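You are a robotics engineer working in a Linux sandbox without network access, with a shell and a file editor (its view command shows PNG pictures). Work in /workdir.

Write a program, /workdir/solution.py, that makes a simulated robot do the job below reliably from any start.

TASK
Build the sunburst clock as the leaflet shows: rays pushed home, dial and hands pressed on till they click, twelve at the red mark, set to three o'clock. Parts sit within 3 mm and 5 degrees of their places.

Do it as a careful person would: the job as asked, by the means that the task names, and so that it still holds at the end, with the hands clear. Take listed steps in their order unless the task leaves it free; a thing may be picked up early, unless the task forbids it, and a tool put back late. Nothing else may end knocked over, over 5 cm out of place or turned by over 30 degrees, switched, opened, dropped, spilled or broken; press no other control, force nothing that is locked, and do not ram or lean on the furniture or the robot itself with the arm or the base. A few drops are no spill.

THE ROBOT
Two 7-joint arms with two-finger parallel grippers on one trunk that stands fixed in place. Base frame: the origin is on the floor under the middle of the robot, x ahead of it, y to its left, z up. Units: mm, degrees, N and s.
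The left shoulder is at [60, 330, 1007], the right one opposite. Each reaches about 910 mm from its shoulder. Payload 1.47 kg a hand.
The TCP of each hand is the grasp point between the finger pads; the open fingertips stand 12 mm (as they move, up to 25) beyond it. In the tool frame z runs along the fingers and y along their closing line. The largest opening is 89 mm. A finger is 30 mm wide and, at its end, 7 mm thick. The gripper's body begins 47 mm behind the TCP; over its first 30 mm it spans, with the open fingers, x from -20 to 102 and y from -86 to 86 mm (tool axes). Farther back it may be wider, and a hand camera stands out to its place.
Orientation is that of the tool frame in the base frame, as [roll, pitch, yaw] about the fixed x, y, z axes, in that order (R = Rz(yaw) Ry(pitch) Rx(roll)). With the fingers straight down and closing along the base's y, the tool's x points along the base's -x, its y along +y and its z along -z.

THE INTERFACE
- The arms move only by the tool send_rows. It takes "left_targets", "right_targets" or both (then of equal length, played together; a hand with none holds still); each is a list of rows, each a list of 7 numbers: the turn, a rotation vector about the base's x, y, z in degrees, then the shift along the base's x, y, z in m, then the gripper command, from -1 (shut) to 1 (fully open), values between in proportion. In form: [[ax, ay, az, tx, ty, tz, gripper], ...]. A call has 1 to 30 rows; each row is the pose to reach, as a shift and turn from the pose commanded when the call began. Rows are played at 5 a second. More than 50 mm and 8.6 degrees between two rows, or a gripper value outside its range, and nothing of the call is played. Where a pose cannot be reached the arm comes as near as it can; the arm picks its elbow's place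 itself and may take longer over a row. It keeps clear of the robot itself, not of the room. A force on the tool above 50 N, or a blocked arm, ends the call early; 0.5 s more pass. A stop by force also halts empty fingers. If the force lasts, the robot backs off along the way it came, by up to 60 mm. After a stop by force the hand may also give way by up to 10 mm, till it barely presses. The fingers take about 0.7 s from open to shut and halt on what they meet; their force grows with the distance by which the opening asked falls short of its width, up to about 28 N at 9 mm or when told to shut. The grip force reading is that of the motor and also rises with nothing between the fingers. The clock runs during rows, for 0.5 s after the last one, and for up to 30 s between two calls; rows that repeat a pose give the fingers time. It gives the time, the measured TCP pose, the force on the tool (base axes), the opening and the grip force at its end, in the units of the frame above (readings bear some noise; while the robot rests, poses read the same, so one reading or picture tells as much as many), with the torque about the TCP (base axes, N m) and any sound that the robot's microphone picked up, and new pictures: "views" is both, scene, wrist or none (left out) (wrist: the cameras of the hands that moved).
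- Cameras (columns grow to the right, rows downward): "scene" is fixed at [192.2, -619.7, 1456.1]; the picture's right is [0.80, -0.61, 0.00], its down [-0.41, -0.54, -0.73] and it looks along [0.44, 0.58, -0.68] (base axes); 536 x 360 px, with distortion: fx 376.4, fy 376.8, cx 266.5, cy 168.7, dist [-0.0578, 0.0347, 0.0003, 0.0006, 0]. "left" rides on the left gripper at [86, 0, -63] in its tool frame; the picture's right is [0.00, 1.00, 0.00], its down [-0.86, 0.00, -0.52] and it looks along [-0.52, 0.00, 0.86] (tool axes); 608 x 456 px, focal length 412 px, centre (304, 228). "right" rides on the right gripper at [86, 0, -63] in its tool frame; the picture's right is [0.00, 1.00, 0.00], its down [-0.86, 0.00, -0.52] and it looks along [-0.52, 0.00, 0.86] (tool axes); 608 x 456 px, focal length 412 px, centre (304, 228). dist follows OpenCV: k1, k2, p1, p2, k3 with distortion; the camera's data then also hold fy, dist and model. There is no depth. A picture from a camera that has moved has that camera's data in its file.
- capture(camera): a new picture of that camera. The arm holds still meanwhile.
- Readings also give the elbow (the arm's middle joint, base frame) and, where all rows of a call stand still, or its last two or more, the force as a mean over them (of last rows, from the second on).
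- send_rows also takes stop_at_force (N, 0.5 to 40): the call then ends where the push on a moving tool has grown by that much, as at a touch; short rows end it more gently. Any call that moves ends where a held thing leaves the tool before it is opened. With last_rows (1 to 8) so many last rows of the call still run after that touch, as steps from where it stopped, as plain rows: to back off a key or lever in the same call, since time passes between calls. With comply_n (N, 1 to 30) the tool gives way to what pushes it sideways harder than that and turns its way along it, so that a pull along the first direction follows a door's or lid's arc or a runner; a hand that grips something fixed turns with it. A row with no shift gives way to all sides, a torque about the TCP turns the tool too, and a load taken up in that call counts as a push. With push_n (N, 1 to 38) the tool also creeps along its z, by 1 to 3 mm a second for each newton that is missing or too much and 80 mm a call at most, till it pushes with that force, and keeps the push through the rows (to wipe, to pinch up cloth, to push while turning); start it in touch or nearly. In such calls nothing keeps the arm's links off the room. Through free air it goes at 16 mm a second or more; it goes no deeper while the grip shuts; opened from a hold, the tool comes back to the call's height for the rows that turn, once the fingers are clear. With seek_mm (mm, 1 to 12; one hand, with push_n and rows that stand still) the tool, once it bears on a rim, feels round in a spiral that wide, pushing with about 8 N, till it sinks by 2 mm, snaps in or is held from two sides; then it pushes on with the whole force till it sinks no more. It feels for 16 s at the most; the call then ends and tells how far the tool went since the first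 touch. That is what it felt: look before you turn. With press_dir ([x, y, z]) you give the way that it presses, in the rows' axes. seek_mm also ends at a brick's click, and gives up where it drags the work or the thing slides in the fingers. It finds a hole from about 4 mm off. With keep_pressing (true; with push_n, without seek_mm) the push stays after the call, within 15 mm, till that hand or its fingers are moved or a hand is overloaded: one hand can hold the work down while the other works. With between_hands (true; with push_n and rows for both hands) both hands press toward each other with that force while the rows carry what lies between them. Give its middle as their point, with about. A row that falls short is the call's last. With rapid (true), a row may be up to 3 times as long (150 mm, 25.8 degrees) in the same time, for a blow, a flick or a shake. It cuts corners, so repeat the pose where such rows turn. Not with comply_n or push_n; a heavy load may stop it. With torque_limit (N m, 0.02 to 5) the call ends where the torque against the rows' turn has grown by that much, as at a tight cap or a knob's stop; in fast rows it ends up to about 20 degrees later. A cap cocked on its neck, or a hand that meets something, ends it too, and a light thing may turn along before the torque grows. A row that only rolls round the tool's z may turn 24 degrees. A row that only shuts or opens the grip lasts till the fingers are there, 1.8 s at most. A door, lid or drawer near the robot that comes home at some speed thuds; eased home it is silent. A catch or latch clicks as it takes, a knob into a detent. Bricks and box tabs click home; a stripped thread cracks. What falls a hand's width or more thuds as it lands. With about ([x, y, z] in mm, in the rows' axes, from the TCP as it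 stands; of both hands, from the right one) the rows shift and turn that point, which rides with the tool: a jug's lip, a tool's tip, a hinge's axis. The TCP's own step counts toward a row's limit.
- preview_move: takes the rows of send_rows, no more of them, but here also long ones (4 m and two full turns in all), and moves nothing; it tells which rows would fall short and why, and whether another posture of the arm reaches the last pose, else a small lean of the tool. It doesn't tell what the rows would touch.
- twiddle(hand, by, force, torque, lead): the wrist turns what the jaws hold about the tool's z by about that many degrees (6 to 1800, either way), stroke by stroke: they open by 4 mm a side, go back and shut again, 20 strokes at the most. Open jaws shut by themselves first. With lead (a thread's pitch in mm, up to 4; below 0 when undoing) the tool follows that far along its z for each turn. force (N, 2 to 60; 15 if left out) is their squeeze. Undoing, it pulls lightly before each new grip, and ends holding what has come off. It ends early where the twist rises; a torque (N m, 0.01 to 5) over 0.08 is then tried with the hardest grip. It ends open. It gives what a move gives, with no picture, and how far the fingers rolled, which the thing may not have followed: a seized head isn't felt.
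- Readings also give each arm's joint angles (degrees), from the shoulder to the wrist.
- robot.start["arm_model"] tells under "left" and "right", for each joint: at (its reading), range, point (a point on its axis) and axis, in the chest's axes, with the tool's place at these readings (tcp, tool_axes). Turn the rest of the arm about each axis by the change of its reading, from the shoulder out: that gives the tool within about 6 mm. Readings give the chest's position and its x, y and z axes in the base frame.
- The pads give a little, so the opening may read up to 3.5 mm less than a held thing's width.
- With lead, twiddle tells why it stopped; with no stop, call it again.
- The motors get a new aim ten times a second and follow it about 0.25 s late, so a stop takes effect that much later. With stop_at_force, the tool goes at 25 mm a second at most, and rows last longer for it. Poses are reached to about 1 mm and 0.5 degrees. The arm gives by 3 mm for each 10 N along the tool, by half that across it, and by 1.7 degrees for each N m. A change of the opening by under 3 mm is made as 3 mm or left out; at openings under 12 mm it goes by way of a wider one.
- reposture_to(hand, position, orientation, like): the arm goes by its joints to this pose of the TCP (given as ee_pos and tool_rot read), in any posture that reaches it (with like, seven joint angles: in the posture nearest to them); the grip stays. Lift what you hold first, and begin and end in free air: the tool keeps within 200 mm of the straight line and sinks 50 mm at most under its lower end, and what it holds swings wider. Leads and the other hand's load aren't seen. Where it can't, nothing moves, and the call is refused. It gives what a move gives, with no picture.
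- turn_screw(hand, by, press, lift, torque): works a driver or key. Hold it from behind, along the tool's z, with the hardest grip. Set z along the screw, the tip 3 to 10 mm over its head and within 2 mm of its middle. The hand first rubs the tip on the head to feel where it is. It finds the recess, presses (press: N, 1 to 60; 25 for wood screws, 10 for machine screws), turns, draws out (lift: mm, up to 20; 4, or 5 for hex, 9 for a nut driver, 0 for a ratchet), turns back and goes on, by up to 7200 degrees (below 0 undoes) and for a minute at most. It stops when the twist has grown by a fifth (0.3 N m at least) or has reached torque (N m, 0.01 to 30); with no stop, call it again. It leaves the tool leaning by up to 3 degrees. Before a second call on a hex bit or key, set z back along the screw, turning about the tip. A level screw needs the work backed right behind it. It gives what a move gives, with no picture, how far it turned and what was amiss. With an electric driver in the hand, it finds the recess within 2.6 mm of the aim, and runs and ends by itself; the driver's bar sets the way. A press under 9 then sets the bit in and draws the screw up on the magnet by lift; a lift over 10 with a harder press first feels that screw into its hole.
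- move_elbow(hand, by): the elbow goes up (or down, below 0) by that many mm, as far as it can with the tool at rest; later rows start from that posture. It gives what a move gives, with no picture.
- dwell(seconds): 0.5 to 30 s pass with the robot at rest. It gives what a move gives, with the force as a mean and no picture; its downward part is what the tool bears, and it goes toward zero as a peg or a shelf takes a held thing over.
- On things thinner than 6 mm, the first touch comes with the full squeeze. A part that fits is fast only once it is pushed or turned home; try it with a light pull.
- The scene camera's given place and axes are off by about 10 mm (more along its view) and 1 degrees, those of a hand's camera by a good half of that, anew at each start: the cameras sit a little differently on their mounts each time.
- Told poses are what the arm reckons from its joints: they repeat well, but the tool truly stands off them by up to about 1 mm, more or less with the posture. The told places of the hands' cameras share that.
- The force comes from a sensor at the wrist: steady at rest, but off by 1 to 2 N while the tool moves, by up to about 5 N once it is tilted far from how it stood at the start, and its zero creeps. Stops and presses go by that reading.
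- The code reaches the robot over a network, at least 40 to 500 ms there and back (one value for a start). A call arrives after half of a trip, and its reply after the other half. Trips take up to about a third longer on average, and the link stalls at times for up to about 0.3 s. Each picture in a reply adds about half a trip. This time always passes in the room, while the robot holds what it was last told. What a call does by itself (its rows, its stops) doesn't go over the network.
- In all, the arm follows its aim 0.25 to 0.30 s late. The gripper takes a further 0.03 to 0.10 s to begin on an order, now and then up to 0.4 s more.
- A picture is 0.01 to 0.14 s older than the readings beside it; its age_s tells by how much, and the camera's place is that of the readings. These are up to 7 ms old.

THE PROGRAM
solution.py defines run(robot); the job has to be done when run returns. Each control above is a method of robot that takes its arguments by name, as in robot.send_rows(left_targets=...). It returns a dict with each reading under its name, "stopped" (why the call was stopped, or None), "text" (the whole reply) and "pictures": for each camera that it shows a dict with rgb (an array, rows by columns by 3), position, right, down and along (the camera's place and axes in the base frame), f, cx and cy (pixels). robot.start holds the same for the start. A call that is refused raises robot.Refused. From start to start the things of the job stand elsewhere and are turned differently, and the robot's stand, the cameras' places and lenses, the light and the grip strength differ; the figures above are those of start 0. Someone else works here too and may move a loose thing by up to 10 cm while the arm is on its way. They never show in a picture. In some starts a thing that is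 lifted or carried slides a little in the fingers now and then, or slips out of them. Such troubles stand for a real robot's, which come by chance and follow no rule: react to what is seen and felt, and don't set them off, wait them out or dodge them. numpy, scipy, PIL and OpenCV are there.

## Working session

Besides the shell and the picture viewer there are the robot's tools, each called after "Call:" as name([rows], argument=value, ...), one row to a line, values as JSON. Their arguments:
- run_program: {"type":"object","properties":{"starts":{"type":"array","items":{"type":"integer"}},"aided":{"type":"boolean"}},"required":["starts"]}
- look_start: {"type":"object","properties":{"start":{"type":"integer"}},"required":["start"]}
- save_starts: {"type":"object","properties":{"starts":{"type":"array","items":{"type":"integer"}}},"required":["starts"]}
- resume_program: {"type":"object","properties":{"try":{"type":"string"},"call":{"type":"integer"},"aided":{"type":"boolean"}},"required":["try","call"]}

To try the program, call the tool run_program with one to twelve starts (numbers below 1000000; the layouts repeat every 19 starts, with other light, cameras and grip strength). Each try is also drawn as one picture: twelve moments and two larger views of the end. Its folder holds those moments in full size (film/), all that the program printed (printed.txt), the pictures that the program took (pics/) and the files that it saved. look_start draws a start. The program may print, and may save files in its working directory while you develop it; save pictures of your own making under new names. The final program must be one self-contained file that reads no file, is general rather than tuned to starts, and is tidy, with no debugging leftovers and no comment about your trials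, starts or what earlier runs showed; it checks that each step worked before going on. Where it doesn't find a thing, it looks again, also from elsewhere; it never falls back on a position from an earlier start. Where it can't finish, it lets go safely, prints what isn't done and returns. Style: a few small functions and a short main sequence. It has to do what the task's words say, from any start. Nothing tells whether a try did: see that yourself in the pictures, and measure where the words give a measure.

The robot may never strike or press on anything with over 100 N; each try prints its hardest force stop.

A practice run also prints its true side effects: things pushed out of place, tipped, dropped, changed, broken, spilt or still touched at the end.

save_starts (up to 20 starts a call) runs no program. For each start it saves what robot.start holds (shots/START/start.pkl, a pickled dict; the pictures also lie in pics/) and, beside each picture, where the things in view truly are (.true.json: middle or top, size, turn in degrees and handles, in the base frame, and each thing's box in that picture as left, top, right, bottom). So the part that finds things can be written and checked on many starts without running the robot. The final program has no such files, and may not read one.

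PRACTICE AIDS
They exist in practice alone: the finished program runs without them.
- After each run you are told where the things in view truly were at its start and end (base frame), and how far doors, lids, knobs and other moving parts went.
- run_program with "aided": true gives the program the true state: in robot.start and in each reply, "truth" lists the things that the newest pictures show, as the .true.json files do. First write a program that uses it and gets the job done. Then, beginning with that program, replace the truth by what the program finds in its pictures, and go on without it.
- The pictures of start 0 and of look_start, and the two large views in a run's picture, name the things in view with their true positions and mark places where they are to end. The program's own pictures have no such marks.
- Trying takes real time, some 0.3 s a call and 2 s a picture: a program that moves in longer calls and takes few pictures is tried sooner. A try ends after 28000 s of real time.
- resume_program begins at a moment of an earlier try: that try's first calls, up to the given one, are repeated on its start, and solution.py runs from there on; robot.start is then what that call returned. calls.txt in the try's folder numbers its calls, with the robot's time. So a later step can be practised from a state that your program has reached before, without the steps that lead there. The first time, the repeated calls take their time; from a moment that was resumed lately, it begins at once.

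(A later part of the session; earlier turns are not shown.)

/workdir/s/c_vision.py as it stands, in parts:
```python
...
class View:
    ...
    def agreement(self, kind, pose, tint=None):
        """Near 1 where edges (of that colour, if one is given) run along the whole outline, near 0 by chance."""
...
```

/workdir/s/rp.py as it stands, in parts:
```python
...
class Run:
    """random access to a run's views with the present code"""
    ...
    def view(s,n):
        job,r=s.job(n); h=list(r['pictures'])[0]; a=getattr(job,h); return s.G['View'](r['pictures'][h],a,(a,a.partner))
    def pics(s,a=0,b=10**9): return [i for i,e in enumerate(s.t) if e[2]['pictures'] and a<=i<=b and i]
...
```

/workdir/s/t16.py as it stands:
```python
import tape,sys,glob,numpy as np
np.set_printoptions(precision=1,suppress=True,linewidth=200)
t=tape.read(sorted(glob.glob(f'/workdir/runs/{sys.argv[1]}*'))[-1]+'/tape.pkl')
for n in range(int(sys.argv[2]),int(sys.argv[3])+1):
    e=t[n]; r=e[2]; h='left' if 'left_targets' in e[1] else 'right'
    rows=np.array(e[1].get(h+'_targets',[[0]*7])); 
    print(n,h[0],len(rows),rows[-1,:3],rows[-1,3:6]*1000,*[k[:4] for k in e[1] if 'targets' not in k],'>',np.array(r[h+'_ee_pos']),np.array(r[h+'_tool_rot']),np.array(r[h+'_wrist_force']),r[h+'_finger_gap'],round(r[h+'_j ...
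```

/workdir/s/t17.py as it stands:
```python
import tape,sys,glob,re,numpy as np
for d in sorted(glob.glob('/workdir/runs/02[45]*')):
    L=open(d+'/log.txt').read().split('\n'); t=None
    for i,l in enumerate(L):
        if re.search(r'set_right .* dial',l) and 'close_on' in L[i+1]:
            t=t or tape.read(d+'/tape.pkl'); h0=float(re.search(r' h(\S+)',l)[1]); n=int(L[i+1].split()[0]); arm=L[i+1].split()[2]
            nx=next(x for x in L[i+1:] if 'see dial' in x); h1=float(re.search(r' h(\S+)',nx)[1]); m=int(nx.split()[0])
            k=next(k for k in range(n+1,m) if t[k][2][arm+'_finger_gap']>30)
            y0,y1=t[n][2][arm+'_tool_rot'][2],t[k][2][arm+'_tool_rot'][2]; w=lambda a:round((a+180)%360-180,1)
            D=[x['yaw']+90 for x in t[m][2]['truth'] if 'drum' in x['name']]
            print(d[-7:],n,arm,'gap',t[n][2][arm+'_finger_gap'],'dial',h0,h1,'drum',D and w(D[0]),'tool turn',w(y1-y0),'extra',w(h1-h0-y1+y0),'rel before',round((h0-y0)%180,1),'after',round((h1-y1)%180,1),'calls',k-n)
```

```bash
cd /workdir/s; sed -n '140,176p' ../runs/025_start60/log.txt | cut -c1-170; python - <<'E'
from rp import *
R=Run('025_start60')
for n in R.pics(0,330):
    T=R.t[n][2].get('truth') or []
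    print(n,[(np.round(t['centre']).tolist(),round(t['yaw'])) for t in T if t['name']=='walnut ray' and t['centre'][0]>780 and t['centre'][1]>100])
E
```

```text
    256 see drum <[607.8 -63.2 754. ] h-179.8 t[-0. -0.] s0.96> moved [ 0.  -0.  -0.1] err [ 0.2 -0.8  0. ] 0.2
  256 inspect 0:-0.3 60:0.1 120:0.2 300:0.2 | true 0:0.0 60:-0.2 120:0.6 300:-0.3
  256 inspect  | true 
256 fit_ray  left walnut ray 240
256 fetch_ray  left walnut ray 240
  260 find walnut ray  <[843.2 211.4 751.6] h-93.0 t[-0.2  0.5] s0.92> err [-1.4 -0.3 -0.4] -0.0
    262 see walnut ray <[843.3 211.1 751.7] h-93.0 t[0.5 0.7] s0.88> moved [0.2 0.1 0.1] err [-1.1 -0.2 -0.3] 0.0
  264 close_on left walnut ray gap 24.3 off [ 0.1 -1.   0.3] tilt [ -0.6 -20.3] j7 -90.4
271 hold_both  left walnut ray <[674.   52.1 734.6] h60.2 t[0. 0.] s0.00>
    274 see drum <[607.9 -64.  754.1] h-179.8 t[ 0. -0.] s0.97> moved [-0.1  0.8  0. ] err [0.1 0.  0.1] 0.2
  277 close_on right drum gap 9.9 off [0.  0.8 0.1] tilt [ 17.3 -10. ] j7 105.2
    278 see drum <[606.8 -63.6 754.1] h-179.7 t[0. 0.] s0.91> moved [ 1.1 -0.4  0. ] err [ 0.2 -0.4  0.1] 0.3
    278 see walnut ray <[675.2  52.1 734.6] h59.8 t[-0.  0.] s0.91> moved [ 0.6 -1.   0. ] err [0.5 1.2 0.6] -0.2
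  281 close_on left walnut ray gap 24.0 off [-0.6 -0.3 -0.1] tilt [ 0. -0.] j7 66.3
281 start_tenon  left walnut ray 240 <[ 0.5  0.  22.1] h0.0 t[-0.4 -0.1] s0.00>
    284 see walnut ray <[671.5  49.6 741.1] h59.5 t[-0.1 -0.2] s0.90> moved [-0.7  0.1 -0. ] err [0.2 0.5 0.1] 0.5
    286 force [-0.6  0.   0.1] tcp [668.8  45.  763.3] | other [0.7 0.1 0.3] [604.2 -69.7 785.4]
    288 force [ 0.  -0.5  0. ] tcp [664.5  36.9 763.2] | other [-0.2  0.1  0.4] [604.1 -69.7 785.4]
288 push_home  left walnut ray 240 <[-0.2 -0.1 22.1] h0.5 t[-0.4 -0.1] s0.00>
    290 push [ 5.4  4.5 -1.4] [656.2  22.8 763.8] | other [-5.7 -5.2  2.7] [605.8 -68.6 785.3]
    291 push [ 0.7  1.4 -0.1] [655.7  22.3 763.3] | other [-0.6 -0.2  0.6] [604.6 -69.2 785.3]
  298 find drum  <[608.  -62.4 751.7] h-179.1 t[-0.  0.] s0.97> err [-0.1 -0.6 -2.3] -0.1
    298 see drum <[608.1 -62.5 754. ] h-179.1 t[-0. -0.] s0.97> moved [-0.1  0.  -0.1] err [-0.1 -0.5  0. ] -0.1
  298 inspect 0:-0.0 60:0.2 120:0.1 240:-0.4 300:0.4 | true 0:0.0 60:-0.3 120:0.7 240:-0.3 300:0.2
  298 inspect  | true 
298 turn_clock  left 59.1
    300 see drum <[608.  -63.1 754. ] h-179.1 t[-0.  0.] s0.97> moved [ 0.1  0.6 -0.1] err [-0.   0.1 -0. ] -0.1
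  303 close_on left drum gap 9.9 off [ 0.2 -0.5  0.5] tilt [-18.1  -8.4] j7 -59.1
  308 find drum  <[608.4 -63.4 751.6] h-120.3 t[0. 0.] s0.97> err [-0.2 -0.8 -2.4] -0.3
    308 see drum <[608.4 -63.4 754. ] h-120.1 t[-0. -0.] s0.96> moved [ 0.   0.  -0.1] err [-0.2 -0.8  0. ] -0.1
  308 inspect 0:1.2 60:-1.4 120:0.1 240:-0.6 300:0.3 | true 0:0.7 60:-0.3 120:0.0 240:0.2 300:1.0
  308 inspect  | true 
308 fit_ray  left walnut ray 180
308 fetch_ray  left walnut ray 180
Trying again: no walnut ray is in sight
  347 find drum  <[608.5 -63.3 752. ] h-120.1 t[0. 0.] s0.97> err [-0.3 -0.8 -2. ] -0.1
    347 see drum <[608.5 -63.3 754. ] h-120.0 t[-0. -0.] s0.96> moved [ 0.   0.  -0.1] err [-0.3 -0.8  0. ] -0.0
4 [([797.0, 205.0, 752.0], -93), ([843.0, 202.0, 752.0], -93)]
6 [([797.0, 205.0, 752.0], -93), ([843.0, 202.0, 752.0], -93)]
8 [([797.0, 205.0, 752.0], -93), ([843.0, 202.0, 752.0], -93)]
10 [([797.0, 205.0, 752.0], -93), ([843.0, 202.0, 752.0], -93)]
12 [([797.0, 205.0, 752.0], -93), ([843.0, 202.0, 752.0], -93)]
16 [([797.0, 205.0, 752.0], -93), ([843.0, 202.0, 752.0], -93)]
18 [([797.0, 205.0, 752.0], -93), ([843.0, 202.0, 752.0], -93)]
20 [([797.0, 205.0, 752.0], -93), ([843.0, 202.0, 752.0], -93)]
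22 [([797.0, 205.0, 752.0], -93), ([843.0, 202.0, 752.0], -93)]
24 [([797.0, 205.0, 752.0], -93), ([843.0, 202.0, 752.0], -93)]
27 [([797.0, 205.0, 752.0], -93), ([843.0, 202.0, 752.0], -93)]
29 [([797.0, 205.0, 752.0], -93), ([843.0, 202.0, 752.0], -93)]
31 [([797.0, 205.0, 752.0], -93), ([843.0, 202.0, 752.0], -93)]
34 [([797.0, 205.0, 752.0], -93), ([843.0, 202.0, 752.0], -93)]
36 [([797.0, 205.0, 752.0], -93), ([843.0, 202.0, 752.0], -93)]
38 [([797.0, 205.0, 752.0], -93), ([843.0, 202.0, 752.0], -93)]
41 [([797.0, 205.0, 752.0], -93), ([843.0, 202.0, 752.0], -93)]
43 [([797.0, 205.0, 752.0], -93), ([843.0, 202.0, 752.0], -93)]
51 [([797.0, 205.0, 752.0], -93), ([843.0, 202.0, 752.0], -93)]
53 [([797.0, 205.0, 752.0], -93), ([843.0, 202.0, 752.0], -93)]
55 [([797.0, 205.0, 752.0], -93), ([843.0, 202.0, 752.0], -93)]
57 [([797.0, 205.0, 752.0], -93), ([843.0, 202.0, 752.0], -93)]
68 [([797.0, 205.0, 752.0], -93), ([843.0, 202.0, 752.0], -93)]
72 [([797.0, 205.0, 752.0], -93), ([843.0, 202.0, 752.0], -93)]
78 [([797.0, 205.0, 752.0], -93), ([843.0, 202.0, 752.0], -93)]
92 [([797.0, 205.0, 752.0], -93), ([843.0, 202.0, 752.0], -93)]
94 [([797.0, 205.0, 752.0], -93), ([843.0, 202.0, 752.0], -93)]
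102 [([797.0, 205.0, 752.0], -93), ([843.0, 202.0, 752.0], -93)]
104 [([797.0, 205.0, 752.0], -93), ([843.0, 202.0, 752.0], -93)]
106 [([797.0, 205.0, 752.0], -93), ([843.0, 202.0, 752.0], -93)]
108 [([797.0, 205.0, 752.0], -93), ([843.0, 202.0, 752.0], -93)]
119 [([797.0, 205.0, 752.0], -93), ([843.0, 202.0, 752.0], -93)]
123 [([797.0, 205.0, 752.0], -93), ([843.0, 202.0, 752.0], -93)]
129 [([797.0, 205.0, 752.0], -93), ([843.0, 202.0, 752.0], -93)]
143 [([797.0, 205.0, 752.0], -93), ([843.0, 202.0, 752.0], -93)]
145 [([797.0, 205.0, 752.0], -93), ([843.0, 202.0, 752.0], -93)]
153 [([797.0, 205.0, 752.0], -93), ([843.0, 202.0, 752.0], -93)]
155 [([797.0, 205.0, 752.0], -93), ([843.0, 202.0, 752.0], -93)]
157 [([797.0, 205.0, 752.0], -93), ([843.0, 202.0, 752.0], -93)]
159 [([797.0, 205.0, 752.0], -93), ([843.0, 202.0, 752.0], -93)]
170 [([797.0, 205.0, 752.0], -93), ([843.0, 202.0, 752.0], -93)]
174 [([797.0, 205.0, 752.0], -93), ([843.0, 202.0, 752.0], -93)]
180 [([797.0, 205.0, 752.0], -93), ([843.0, 202.0, 752.0], -93)]
195 [([797.0, 205.0, 752.0], -93), ([843.0, 202.0, 752.0], -93)]
197 [([797.0, 205.0, 752.0], -93), ([843.0, 202.0, 752.0], -93)]
205 [([797.0, 205.0, 752.0], -93), ([843.0, 202.0, 752.0], -93)]
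207 [([797.0, 205.0, 752.0], -93), ([843.0, 202.0, 752.0], -93)]
209 [([797.0, 205.0, 752.0], -93), ([843.0, 202.0, 752.0], -93)]
211 [([797.0, 205.0, 752.0], -93), ([843.0, 202.0, 752.0], -93)]
222 [([797.0, 205.0, 752.0], -93), ([843.0, 202.0, 752.0], -93)]
226 [([797.0, 205.0, 752.0], -93), ([843.0, 202.0, 752.0], -93)]
232 [([797.0, 205.0, 752.0], -93), ([843.0, 202.0, 752.0], -93)]
246 [([797.0, 205.0, 752.0], -93), ([843.0, 202.0, 752.0], -93)]
248 [([797.0, 205.0, 752.0], -93), ([843.0, 202.0, 752.0], -93)]
256 [([797.0, 205.0, 752.0], -93), ([843.0, 202.0, 752.0], -93)]
258 [([797.0, 205.0, 752.0], -93), ([843.0, 202.0, 752.0], -93)]
260 [([797.0, 205.0, 752.0], -93), ([843.0, 202.0, 752.0], -93)]
262 [([797.0, 205.0, 752.0], -93), ([843.0, 202.0, 752.0], -93)]
274 [([804.0, 204.0, 756.0], -92)]
278 [([804.0, 204.0, 756.0], -92)]
284 [([804.0, 204.0, 756.0], -92)]
298 [([804.0, 204.0, 756.0], -92)]
300 [([804.0, 204.0, 756.0], -92)]
308 [([804.0, 204.0, 756.0], -92)]
310 [([804.0, 204.0, 756.0], -92)]
312 [([804.0, 204.0, 756.0], -92)]
314 [([804.0, 204.0, 756.0], -92)]
316 [([804.0, 204.0, 756.0], -92)]
318 [([804.0, 204.0, 756.0], -92)]
320 [([804.0, 204.0, 756.0], -92)]
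322 [([804.0, 204.0, 756.0], -92)]
324 [([804.0, 204.0, 756.0], -92)]
326 [([804.0, 204.0, 756.0], -92)]
328 [([804.0, 204.0, 756.0], -92)]
330 [([804.0, 204.0, 756.0], -92)]
```

```bash
cd /workdir/s; python rp.py 025_start60 258 260 262 310 312 314 316 318; python t16.py 025_start60 260 266
```

```text
260 l 1 [0. 0. 0.] [0. 0. 0.] view > [756.6 213.1 901.9] [-179.9  -31.1   -0.1] [-0.3 -0.2 -0.1] 89.0 -14 
261 l 13 [ 39.5   7.2 -83.9] [ 63.5  -0.4 -88.3] > [820.3 213.  813.7] [-159.6   -0.2  -92.9] [-0.2 -0.1  0. ] 35.8 -92 
262 l 1 [0. 0. 0.] [0. 0. 0.] view > [820.1 212.9 813.8] [-159.7   -0.1  -92.9] [-0.4  0.  -0.1] 35.8 -92 
263 l 18 [ 0.6 -0.  -0.1] [ 16.   -1.4 -42.3] stop > [836.2 210.6 771.8] [-159.6    0.4  -92.9] [-0.4 -0.2 -0.5] 35.8 -90 
264 l 1 [0. 0. 0.] [0. 0. 0.] > [836.2 210.5 771.8] [-159.6    0.4  -92.9] [-0.1  0.1 -0.3] 24.3 -90 
265 l 2 [ 0. -0. -0.] [ 0.   0.  48.4] > [836.1 211.8 819.6] [-159.6    0.4  -92.8] [-0.5  0.5 -0.5] 24.3 -90 
266 l 20 [-26.9   8.4 143.5] [-154.  -151.4    0. ] > [681.8  60.  819.3] [179.2  -0.5  52.8] [-0.6  0.5 -0.7] 24.3 59 
```

View /workdir/w/a.png

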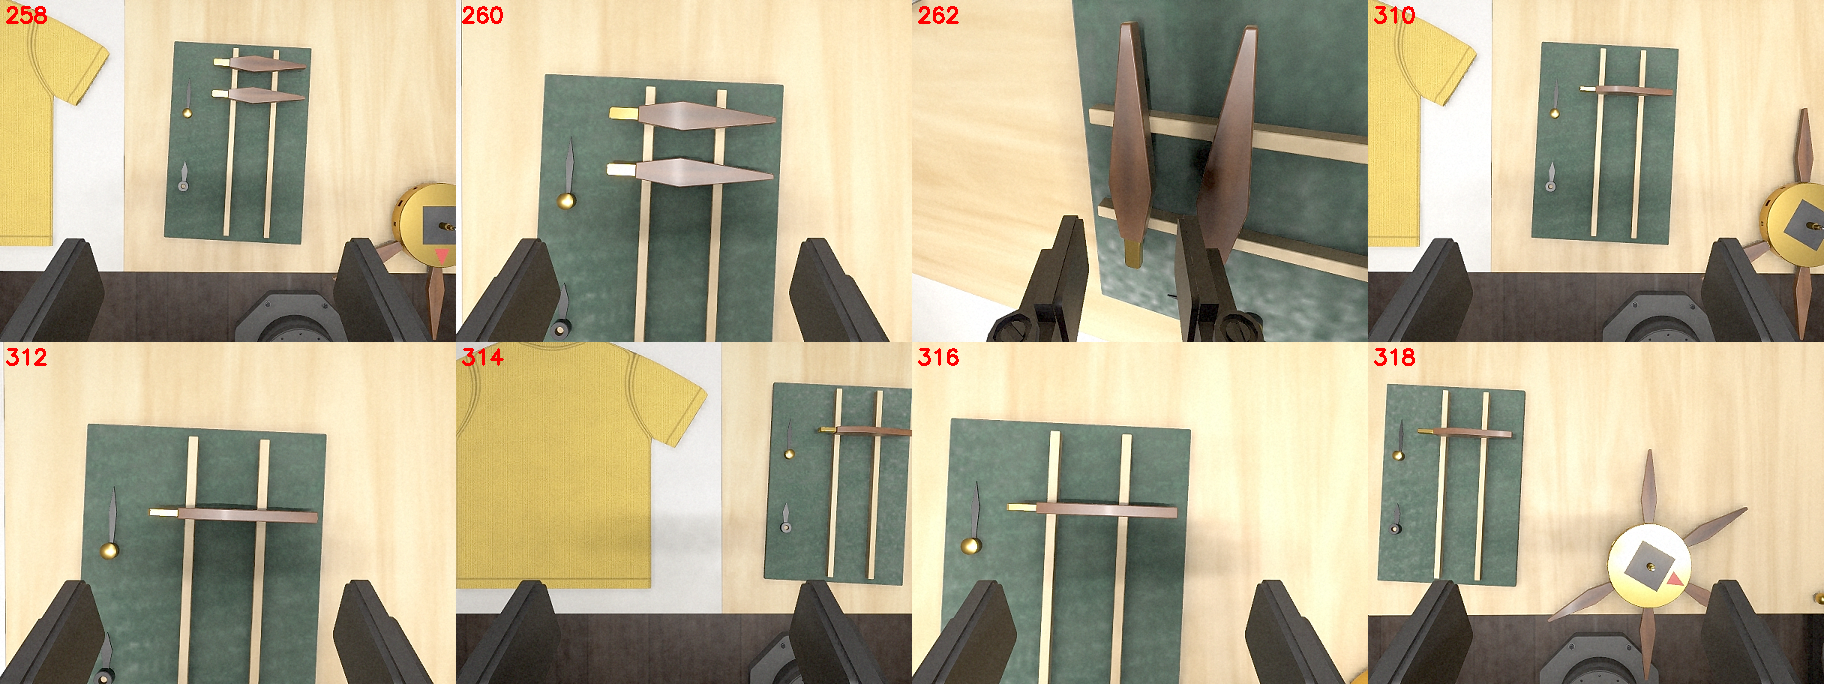

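```bash
cd /workdir/s; python t17.py; grep -n -A22 "set_right .* dial" ../runs/025_start72/log.txt | cut -c1-150 | head -60
```

```text
_start1 36 right gap 21.2 dial 138.9 -130.4 drum -124.0 tool turn 96.2 extra -5.5 rel before 164.3 after 158.8 calls 2
_start1 45 right gap 21.2 dial -130.4 -126.6 drum -125.0 tool turn 5.6 extra -1.8 rel before 29.8 after 28.0 calls 9
start65 783 left gap 22.1 dial -17.6 136.3 drum 137.0 tool turn 153.9 extra 0.0 rel before 87.3 after 87.3 calls 2
start65 801 left gap 21.1 dial 136.3 135.0 drum 137.0 tool turn 0.2 extra -1.5 rel before 164.2 after 162.7 calls 11
start67 801 left gap 21.6 dial -82.5 -45.5 drum -45.0 tool turn 37.0 extra 0.0 rel before 147.1 after 147.1 calls 2
start67 809 left gap 21.3 dial -45.5 -47.5 drum -45.0 tool turn 0.4 extra -2.4 rel before 165.8 after 163.4 calls 10
start72 752 right gap 22.0 dial -145.6 -169.9 drum -169.0 tool turn -24.4 extra 0.1 rel before 179.9 after 0.0 calls 2
start72 760 right gap 21.6 dial -169.9 -172.2 drum -170.0 tool turn 0.0 extra -2.3 rel before 168.1 after 165.8 calls 9
start74 885 right gap 21.9 dial -38.4 -165.3 drum -165.0 tool turn -126.5 extra -0.4 rel before 47.0 after 46.6 calls 2
start74 899 right gap 21.2 dial -165.2 -168.3 drum -165.0 tool turn 0.7 extra -3.8 rel before 163.6 after 159.8 calls 11
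start74 922 right gap 20.7 dial -168.2 -169.0 drum -166.0 tool turn 2.8 extra -3.6 rel before 161.8 after 158.2 calls 10
start74 939 left gap 21.9 dial -169.0 -168.4 drum -165.0 tool turn 3.4 extra -2.8 rel before 44.0 after 41.2 calls 9
start74 955 right gap 20.7 dial -168.4 -168.6 drum -166.0 tool turn 3.1 extra -3.3 rel before 162.0 after 158.7 calls 9
425:749 set_right  right dial <[ 600.3 -110.7  758. ] h-145.6 t[ 0. -0.] s0.92>
426-  752 close_on right dial gap 22.0 off [ 0.3 -0.4  1. ] tilt [ 0. -0.] j7 9.8
427-755 fit_dial 
428-  757 find dial  <[ 600.7 -111.   755.7] h-169.9 t[0.2 0.1] s0.91> err [ 0.4  0.9 -3.3] 0.1
429-    757 see dial <[ 600.8 -111.   758. ] h-169.9 t[ 0. -0.] s0.91> moved [-0.  -0.  -0.1] err [ 0.4  0.9 -1. ] 0.1
430:757 set_right  right dial <[ 600.8 -111.   758. ] h-169.9 t[ 0. -0.] s0.91>
431-  760 close_on right dial gap 21.6 off [ 0.1 -0.7  0.7] tilt [ 0. -0.] j7 21.8
432-761 press  right 38
433-    762 force [-0.5  0.3  0.7] tcp [ 600.9 -111.8  785.6] | other [-0.8 -1.  -0.5] [519.8 419.6 960.5]
434-    763 pr [-0.2  0.   4.9] [ 601.1 -111.5  785.3] 21.6
435-    764 pr [-1.6 -0.5 10.8] [ 601.3 -111.6  785.2] 21.6
436-    765 pr [-2.2 -1.3 15.1] [ 601.4 -111.6  785.1] 21.2
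437-    766 pr [-1.2 -0.3 18. ] [ 601.1 -111.5  784.4] 21.2
438-    767 !  snap 
439-    767 pr [-0.8 -0.2 21.7] [ 600.8 -111.8  783.4] 21.2
440-    768 pr [0.3 0.3 0.7] [ 600.6 -111.8  783.4] 21.2
441-770 fit_dial 
442-  772 find dial  <[ 600.2 -111.7  754.7] h-172.2 t[0.2 0.1] s0.92> err [ 0.9  0.6 -3.3] -0.2
443-    772 see dial <[ 600.2 -111.7  758. ] h-172.2 t[ 0. -0.] s0.92> moved [-0.  -0.  -0.1] err [ 0.9  0.6 -0. ] -0.2
444:772 set_right  right dial <[ 600.2 -111.7  758. ] h-172.2 t[ 0. -0.] s0.92>
445-773 fit_hand  hour hand
446-  775 find dial  <[ 600.7 -110.6  755.5] h-172.1 t[ 0.4 -0.1] s0.90> err [ 0.2 -0.5 -2.5] -0.1
447-    775 see dial <[ 600.7 -110.6  758. ] h-172.1 t[0. 0.] s0.91> moved [ 0.   0.  -0.1] err [ 0.2 -0.5 -0. ] -0.1
448-  779 find hour hand  <[610.2 274.  737.2] h-3.7 t[0.  0.4] s0.91> err [-0.1 -0.1 -0.8] 0.3
449-    781 see hour hand <[610.1 273.8 737.7] h-3.6 t[-0.4 -0.6] s0.74> moved [-0.1 -0.2  0.5] err [-0.2 -0.3 -0.3] 0.4
450-  783 close_on left hour hand gap 15.9 off [ 0.8 -0.2 -0.3] tilt [-0.4 -0.6] j7 -15.4
451-784 put_on  left hour hand <[-0.9  0.  26.1] h-0.0 t[-0.4 -0.1] s0.00> <[ 600.7 -110.6  758. ] h-172.1 t[0. 0.] s0.91>
452-    787 see hour hand <[ 600.7 -110.3  805.6] h99.7 t[-1.3 -0.2] s0.95> moved [-0.1  0.1 -0. ] err [ 0.1  0.  -0.4] -0.3
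453-    787 see dial <[ 600.8 -110.8  757.9] h-172.0 t[ 0. -0.] s0.88> moved [-0.1  0.3 -0.1] err [ 0.1 -0.2 -0.1] -0.0
454-    789 see hour hand <[ 600.7 -111.4  786.7] h99.8 t[-0.6 -0.3] s0.79> moved [-0.  -0.1  0. ] err [ 0.1  0.  -0.3] -0.2
455-    789 see dial <[ 600.8 -111.1  757.8] h-172.1 t[0. 0.] s0.90> moved [ 0.1  0.3 -0.1] err [ 0.2  0.1 -0.2] -0.1
456-    792 force [-1.1 -0.8 -0.7] tcp [ 601.6 -110.9  813.2] | other [-0.5  0.   0.3] [ 520.  -420.1  959.9]
457-    794 force [-1.3 -0.1  1.3] tcp [ 601.8 -111.   800.7] | other [-0.5  0.2  0.7] [ 519.9 -420.1  959.9]
458-    798 force [-1.1 -0.9 -0.4] tcp [ 602.3 -111.2  812.1] | other [-0.5  0.1  0.6] [ 520.  -420.1  959.9]
459-    800 force [-1.5 -1.   2.2] tcp [ 601.5 -111.2  800.9] | other [-0.3  0.   0.6] [ 519.9 -420.1  959.9]
460-    803 force [-1.  -1.1 -0.5] tcp [ 601.3 -110.1  812.1] | other [-0.3 -0.1  0.7] [ 520.  -420.1  959.9]
461-    805 force [-1.  -0.9 -0.5] tcp [ 601.3 -110.5  800.1] | other [-0.4  0.1  0.6] [ 520.  -420.1  959.9]
462-806 press  left 18
463-    807 force [-1.  -1.  -0.4] tcp [ 601.2 -110.6  797.2] | other [-0.6  0.1  0.6] [ 520.  -420.1  959.9]
464-    808 pr [-0.2 -2.1  2.2] [ 601.  -110.3  795.5] 15.9
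465-    809 pr [-0.4 -1.7  5.5] [ 600.8 -110.2  794.9] 15.9
466-    810 !  snap Traceback (most recent call last):
  File "/workdir/s/t17.py", line 7, in <module>
    nx=next(x for x in L[i+1:] if 'see dial' in x); h1=float(re.search(r' h(\S+)',nx)[1]); m=int(nx.split()[0])
StopIteration
```

```bash
cd /workdir/s; python - <<'E'
from rp import *
R=Run('025_start60'); G=R.G
for n in (258,260):
    v=R.view(n)
    for p in G['detect'](v,G['WALNUT'],730,0.3): print(n,G['show'](p),round(v.agreement(G['WALNUT'],p),2),round(v.agreement(G['WALNUT'],p,G['RUDDY']),2))
E
sed -n '425,540p' ../runs/025_start65/log.txt | grep -vE "force| pr " | cut -c1-150; python rp.py 025_start65 887 891
```

```text
258 <[797.8 213.2 750.4] h-93.1 t[-0.1  0.1] s0.88> 0.84 0.92
258 <[844.1 211.1 749.8] h-93.1 t[-0. -0.] s0.87> 0.82 0.92
258 <[865.7 158.9 732.4] h88.6 t[ 0.6 -0.1] s0.53> 0.47 -0.72
258 <[868.9 256.  738.8] h83.4 t[-0.7  0. ] s0.45> 0.44 -0.33
258 <[719.7 501.1 748.7] h3.1 t[-0.   0.7] s0.37> 0.31 0.43
258 <[851.4 447.2 735.8] h150.0 t[0.4 1.1] s0.34> 0.43 -0.34
260 <[843.2 211.3 751.6] h-93.0 t[-0.2  0.5] s0.92> 0.92 0.92
260 <[797.2 213.9 751.5] h-92.9 t[-1.3  0.1] s0.88> 0.9 0.85
260 <[867.3 199.4 734.5] h-87.8 t[-0.1  0.1] s0.48> 0.41 -0.46
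260 <[777.  164.  734.5] h85.4 t[ 0.3 -0.1] s0.43> 0.33 -0.38
260 <[859.6 159.7 734.3] h85.0 t[-0.   0.2] s0.41> 0.35 -0.35
260 <[766.2 178.4 748.3] h172.8 t[0.1 0.4] s0.41> 0.46 0.36
260 <[825.9 161.6 734.8] h84.0 t[0.2 0.1] s0.35> 0.32 -0.39
260 <[868.8 294.6 738.3] h-85.2 t[0.7 0.2] s0.35> 0.22 -0.35
260 <[771.3 236.9 749.8] h172.9 t[-0.   0.1] s0.34> 0.37 0.31
260 <[749.7 165.5 735.4] h91.7 t[0.  0.1] s0.32> 0.19 -0.3
    767 see dial <[599.7  41.3 809.6] h-17.8 t[-0.8  0. ] s0.96> moved [-0.2 -0.5  0.2] err [-0.1 -0.7 -0.4] 0.2
    769 see dial <[601.2  41.4 789. ] h-17.9 t[-0.1  0.2] s0.96> moved [0.  0.1 0.1] err [-0.6 -0.9 -1. ] 0.1
777 fit_dial 
  780 find dial  <[601.3  41.8 756.2] h-17.6 t[ 0.3 -0.2] s0.91> err [ 0.4 -0.1 -2.8] 0.4
    780 see dial <[601.3  41.8 758.3] h-17.6 t[ 0. -0.] s0.92> moved [ 0.   0.  -0.1] err [ 0.4 -0.1 -0.7] 0.4
780 set_right  left dial <[601.3  41.8 758.3] h-17.6 t[ 0. -0.] s0.92>
  783 close_on left dial gap 22.1 off [-0.  -0.4 -0.4] tilt [ 0. -0.] j7 -42.9
786 fit_dial 
  788 find dial  <[601.3  41.7 756.3] h136.3 t[ 0.2 -0.1] s0.91> err [ 0.3  0.7 -2.7] 0.3
    788 see dial <[601.4  41.7 758.3] h136.3 t[ 0. -0.] s0.92> moved [-0.  -0.  -0.1] err [ 0.3  0.6 -0.7] 0.3
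Trying again: the rays do not show round the dial
791 fit_dial 
  793 find dial  <[601.4  41.7 756.2] h136.3 t[ 0.3 -0.1] s0.91> err [ 0.2  0.6 -2.8] 0.3
    793 see dial <[601.4  41.7 758.3] h136.3 t[ 0. -0.] s0.91> moved [-0.  -0.  -0.1] err [ 0.2  0.6 -0.7] 0.3
Trying again: the rays do not show round the dial
796 fit_dial 
  798 find dial  <[601.3  41.5 756.3] h136.3 t[ 0.2 -0.1] s0.91> err [ 0.2  0.9 -2.7] 0.3
    798 see dial <[601.3  41.5 758.3] h136.3 t[ 0. -0.] s0.92> moved [-0.  -0.  -0.1] err [ 0.1  0.8 -0.7] 0.3
798 set_right  left dial <[601.3  41.5 758.3] h136.3 t[ 0. -0.] s0.92>
  801 close_on left dial gap 21.1 off [0.1 0.2 0.1] tilt [ 0. -0.] j7 32.2
802 press  left 38
    810 !  snap 
813 fit_dial 
  815 find dial  <[600.9  41.2 755.1] h135.0 t[ 0.2 -0.2] s0.92> err [ 0.2 -0.  -2.9] -0.0
    815 see dial <[600.9  41.2 758.3] h135.0 t[-0. -0.] s0.93> moved [-0.  -0.  -0.1] err [ 0.2 -0.1  0.3] -0.0
815 set_right  left dial <[600.9  41.2 758.3] h135.0 t[-0. -0.] s0.93>
816 fit_hand  hour hand
  818 find dial  <[600.4  41.  755.1] h134.9 t[ 0.3 -0.1] s0.92> err [ 0.4  0.5 -2.9] -0.1
    818 see dial <[600.4  41.  758.3] h134.9 t[-0. -0.] s0.93> moved [-0.  -0.  -0.1] err [0.4 0.4 0.3] -0.1
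Trying again: the rays do not show round the dial
821 fit_hand  hour hand
  823 find dial  <[601.   41.6 755.2] h134.9 t[ 0.3 -0.2] s0.91> err [ 0.4 -0.4 -2.8] -0.1
    823 see dial <[601.   41.6 758.3] h134.9 t[-0. -0.] s0.92> moved [-0.  -0.  -0.1] err [ 0.4 -0.4  0.3] -0.1
  827 find hour hand  <[618.7 422.7 737.6] h-1.7 t[-0.1  0.3] s0.90> err [ 0.4  0.2 -0.4] 0.3
    829 see hour hand <[618.2 422.5 738. ] h-1.6 t[-0.6  3.2] s0.70> moved [-0.5 -0.2  0.5] err [-0.1 -0.1  0. ] 0.4
  831 close_on left hour hand gap 16.0 off [0.2 0.2 0.4] tilt [-0.6  3.2] j7 24.2
832 put_on  left hour hand <[-0.2  0.  26.8] h0.0 t[0.2 0.1] s0.00> <[601.   41.6 758.3] h134.9 t[-0. -0.] s0.92>
    835 see hour hand <[601.4  42.1 806.3] h45.4 t[ 0.5 -0.5] s0.90> moved [ 0.2  0.  -0.4] err [ 0.5 -0.2 -0.7] 0.4
    835 see dial <[600.9  41.1 758.2] h134.9 t[-0. -0.] s0.86> moved [-0.3  0.4 -0.1] err [ 0.1 -0.   0.2] -0.1
    837 see hour hand <[601.5  41.4 787.3] h46.1 t[ 0.2 -0.4] s0.88> moved [-0.1  0.2 -0.1] err [-0.6  0.2 -1.7] 0.1
    837 see dial <[600.7  41.2 758. ] h134.9 t[0. 0.] s0.91> moved [ 0.2  0.1 -0.1] err [0.3 0.1 0. ] -0.1
844 press  left 18
    849 !  snap 
852 fit_hand  hour hand
  854 find dial  <[600.7  41.2 755. ] h134.9 t[ 0.3 -0.1] s0.91> err [ 0.4  0.1 -3. ] -0.1
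    854 see dial <[600.8  41.2 758.3] h134.9 t[-0. -0.] s0.93> moved [-0.  -0.  -0.1] err [0.3 0.  0.3] -0.1
Trying again: the rays do not show round the dial
857 fit_hand  hour hand
  859 find dial  <[600.9  41.2 755.1] h135.0 t[ 0.3 -0.1] s0.92> err [ 0.2 -0.1 -2.9] -0.0
    859 see dial <[600.9  41.2 758.3] h135.0 t[-0. -0.] s0.93> moved [-0.  -0.  -0.1] err [ 0.2 -0.1  0.3] -0.0
    861 see hour hand <[600.9  41.2 768.9] h46.3 t[-0. -0.] s0.89> moved [-0.   0.1  0. ] err [-0.5 -0.1 -0.1] 0.3
861 set_right  left hour hand <[600.9  41.2 768.9] h46.3 t[-0. -0.] s0.89>
862 fit_hand  minute hand
  864 find dial  <[600.7  41.6 755.1] h135.0 t[ 0.2 -0.1] s0.92> err [ 0.7 -0.2 -2.9] -0.0
    864 see dial <[600.7  41.6 758.3] h135.0 t[-0. -0.] s0.93> moved [-0.  -0.  -0.1] err [ 0.6 -0.2  0.3] -0.0
Trying again: the rays do not show round the dial
867 fit_hand  minute hand
  869 find dial  <[600.8  41.3 755.2] h134.9 t[ 0.2 -0. ] s0.91> err [ 0.3 -0.1 -2.8] -0.1
    869 see dial <[600.9  41.3 758.3] h134.9 t[-0. -0.] s0.92> moved [-0.  -0.  -0.1] err [ 0.3 -0.1  0.3] -0.1
  873 find minute hand  <[728.1 419.1 737.8] h-2.5 t[0.1 0.2] s0.88> err [-0.5  0.3 -0.2] -0.5
    875 see minute hand <[727.1 418.9 738.9] h-2.1 t[0.4 2.2] s0.77> moved [-1.  -0.3  1.1] err [-1.4  0.   0.9] -0.1
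  877 close_on left minute hand gap 14.1 off [-0.1 -0.3  0.1] tilt [0.4 2.2] j7 13.8
878 put_on  left minute hand <[ 0.1  0.  26.4] h-0.1 t[-0. -0.] s0.00> <[600.9  41.3 758.3] h134.9 t[-0. -0.] s0.92>
    879 !   
Trying again: the left hand did not get where it was sent
    881 !   
885 fit_hand  minute hand
  887 find dial  <[597.3  38.8 755.2] h134.9 t[ 0.3 -0.2] s0.91> err [-0.4 -0.1 -2.8] -0.1
    887 see dial <[597.4  38.8 758.3] h134.9 t[ 0. -0.] s0.92> moved [-0.  -0.  -0.1] err [-0.4 -0.1  0.3] -0.1
Trying again: the rays do not show round the dial
890 fit_hand  minute hand
  892 find dial  <[597.1  38.5 755.2] h134.9 t[ 0.3 -0.1] s0.91> err [-0.4  0.3 -2.8] -0.1
    892 see dial <[597.1  38.5 758.3] h134.9 t[ 0. -0.] s0.93> moved [-0.  -0.  -0.1] err [-0.4  0.3  0.3] -0.1
Trying again: the rays do not show round the dial
895 fit_hand  minute hand
  897 find dial  <[597.4  38.6 755.3] h134.9 t[ 0.4 -0.2] s0.90> err [-0.6 -0.  -2.7] -0.1
    897 see dial <[597.4  38.6 758.3] h134.9 t[ 0. -0.] s0.91> moved [-0.  -0.  -0.1] err [-0.6 -0.   0.3] -0.1
Trying again: no minute hand is in sight
956 fit_hand  minute hand
  958 find dial  <[597.1  38.3 755.2] h134.8 t[ 0.3 -0.2] s0.91> err [-0.6  0.4 -2.8] -0.2
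    958 see dial <[597.2  38.3 758.3] h134.8 t[-0. -0.] s0.91> moved [-0.  -0.  -0.1] err [-0.6  0.4  0.3] -0.2
Trying again: no minute hand is in sight
1025 fit_hand  minute hand
  1027 find dial  <[597.3  38.6 754.9] h134.9 t[ 0.3 -0.2] s0.90> err [-0.5  0.1 -3.1] -0.1
    1027 see dial <[597.3  38.5 758.3] h134.9 t[-0. -0.] s0.92> moved [-0.  -0.  -0.1] err [-0.5  0.1  0.3] -0.1
    1098 !   
Trying again: no minute hand is in sight
1102 fit_hand  minute hand
  1104 find dial  <[596.8  38.3 755.2] h134.9 t[ 0.3 -0.2] s0.90> err [-0.4  0.7 -2.8] -0.1
    1104 see dial <[596.8  38.3 758.3] h134.9 t[ 0. -0.] s0.91> moved [-0.  -0.  -0.1] err [-0.4  0.6  0.3] -0.1
Trying again: the rays do not show round the dial
Not done: minute hand, last check
calls 1109 cpu 208Traceback (most recent call last):
  File "/workdir/s/rp.py", line 42, in <module>
    im=draw(R.view(n),sc=1 if len(ns)<=3 else .75); cv2.putText(im,str(n),(5,22),0,.7,(0,0,255),2); ims.append(im)
            ~~~~~~^^^
  File "/workdir/s/rp.py", line 22, in view
    job,r=s.job(n); h=list(r['pictures'])[0]; a=getattr(job,h); return s.G['View'](r['pictures'][h],a,(a,a.partner))
                      ~~~~~~~~~~~~~~~~~~~^^^
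IndexError: list index out of range
```

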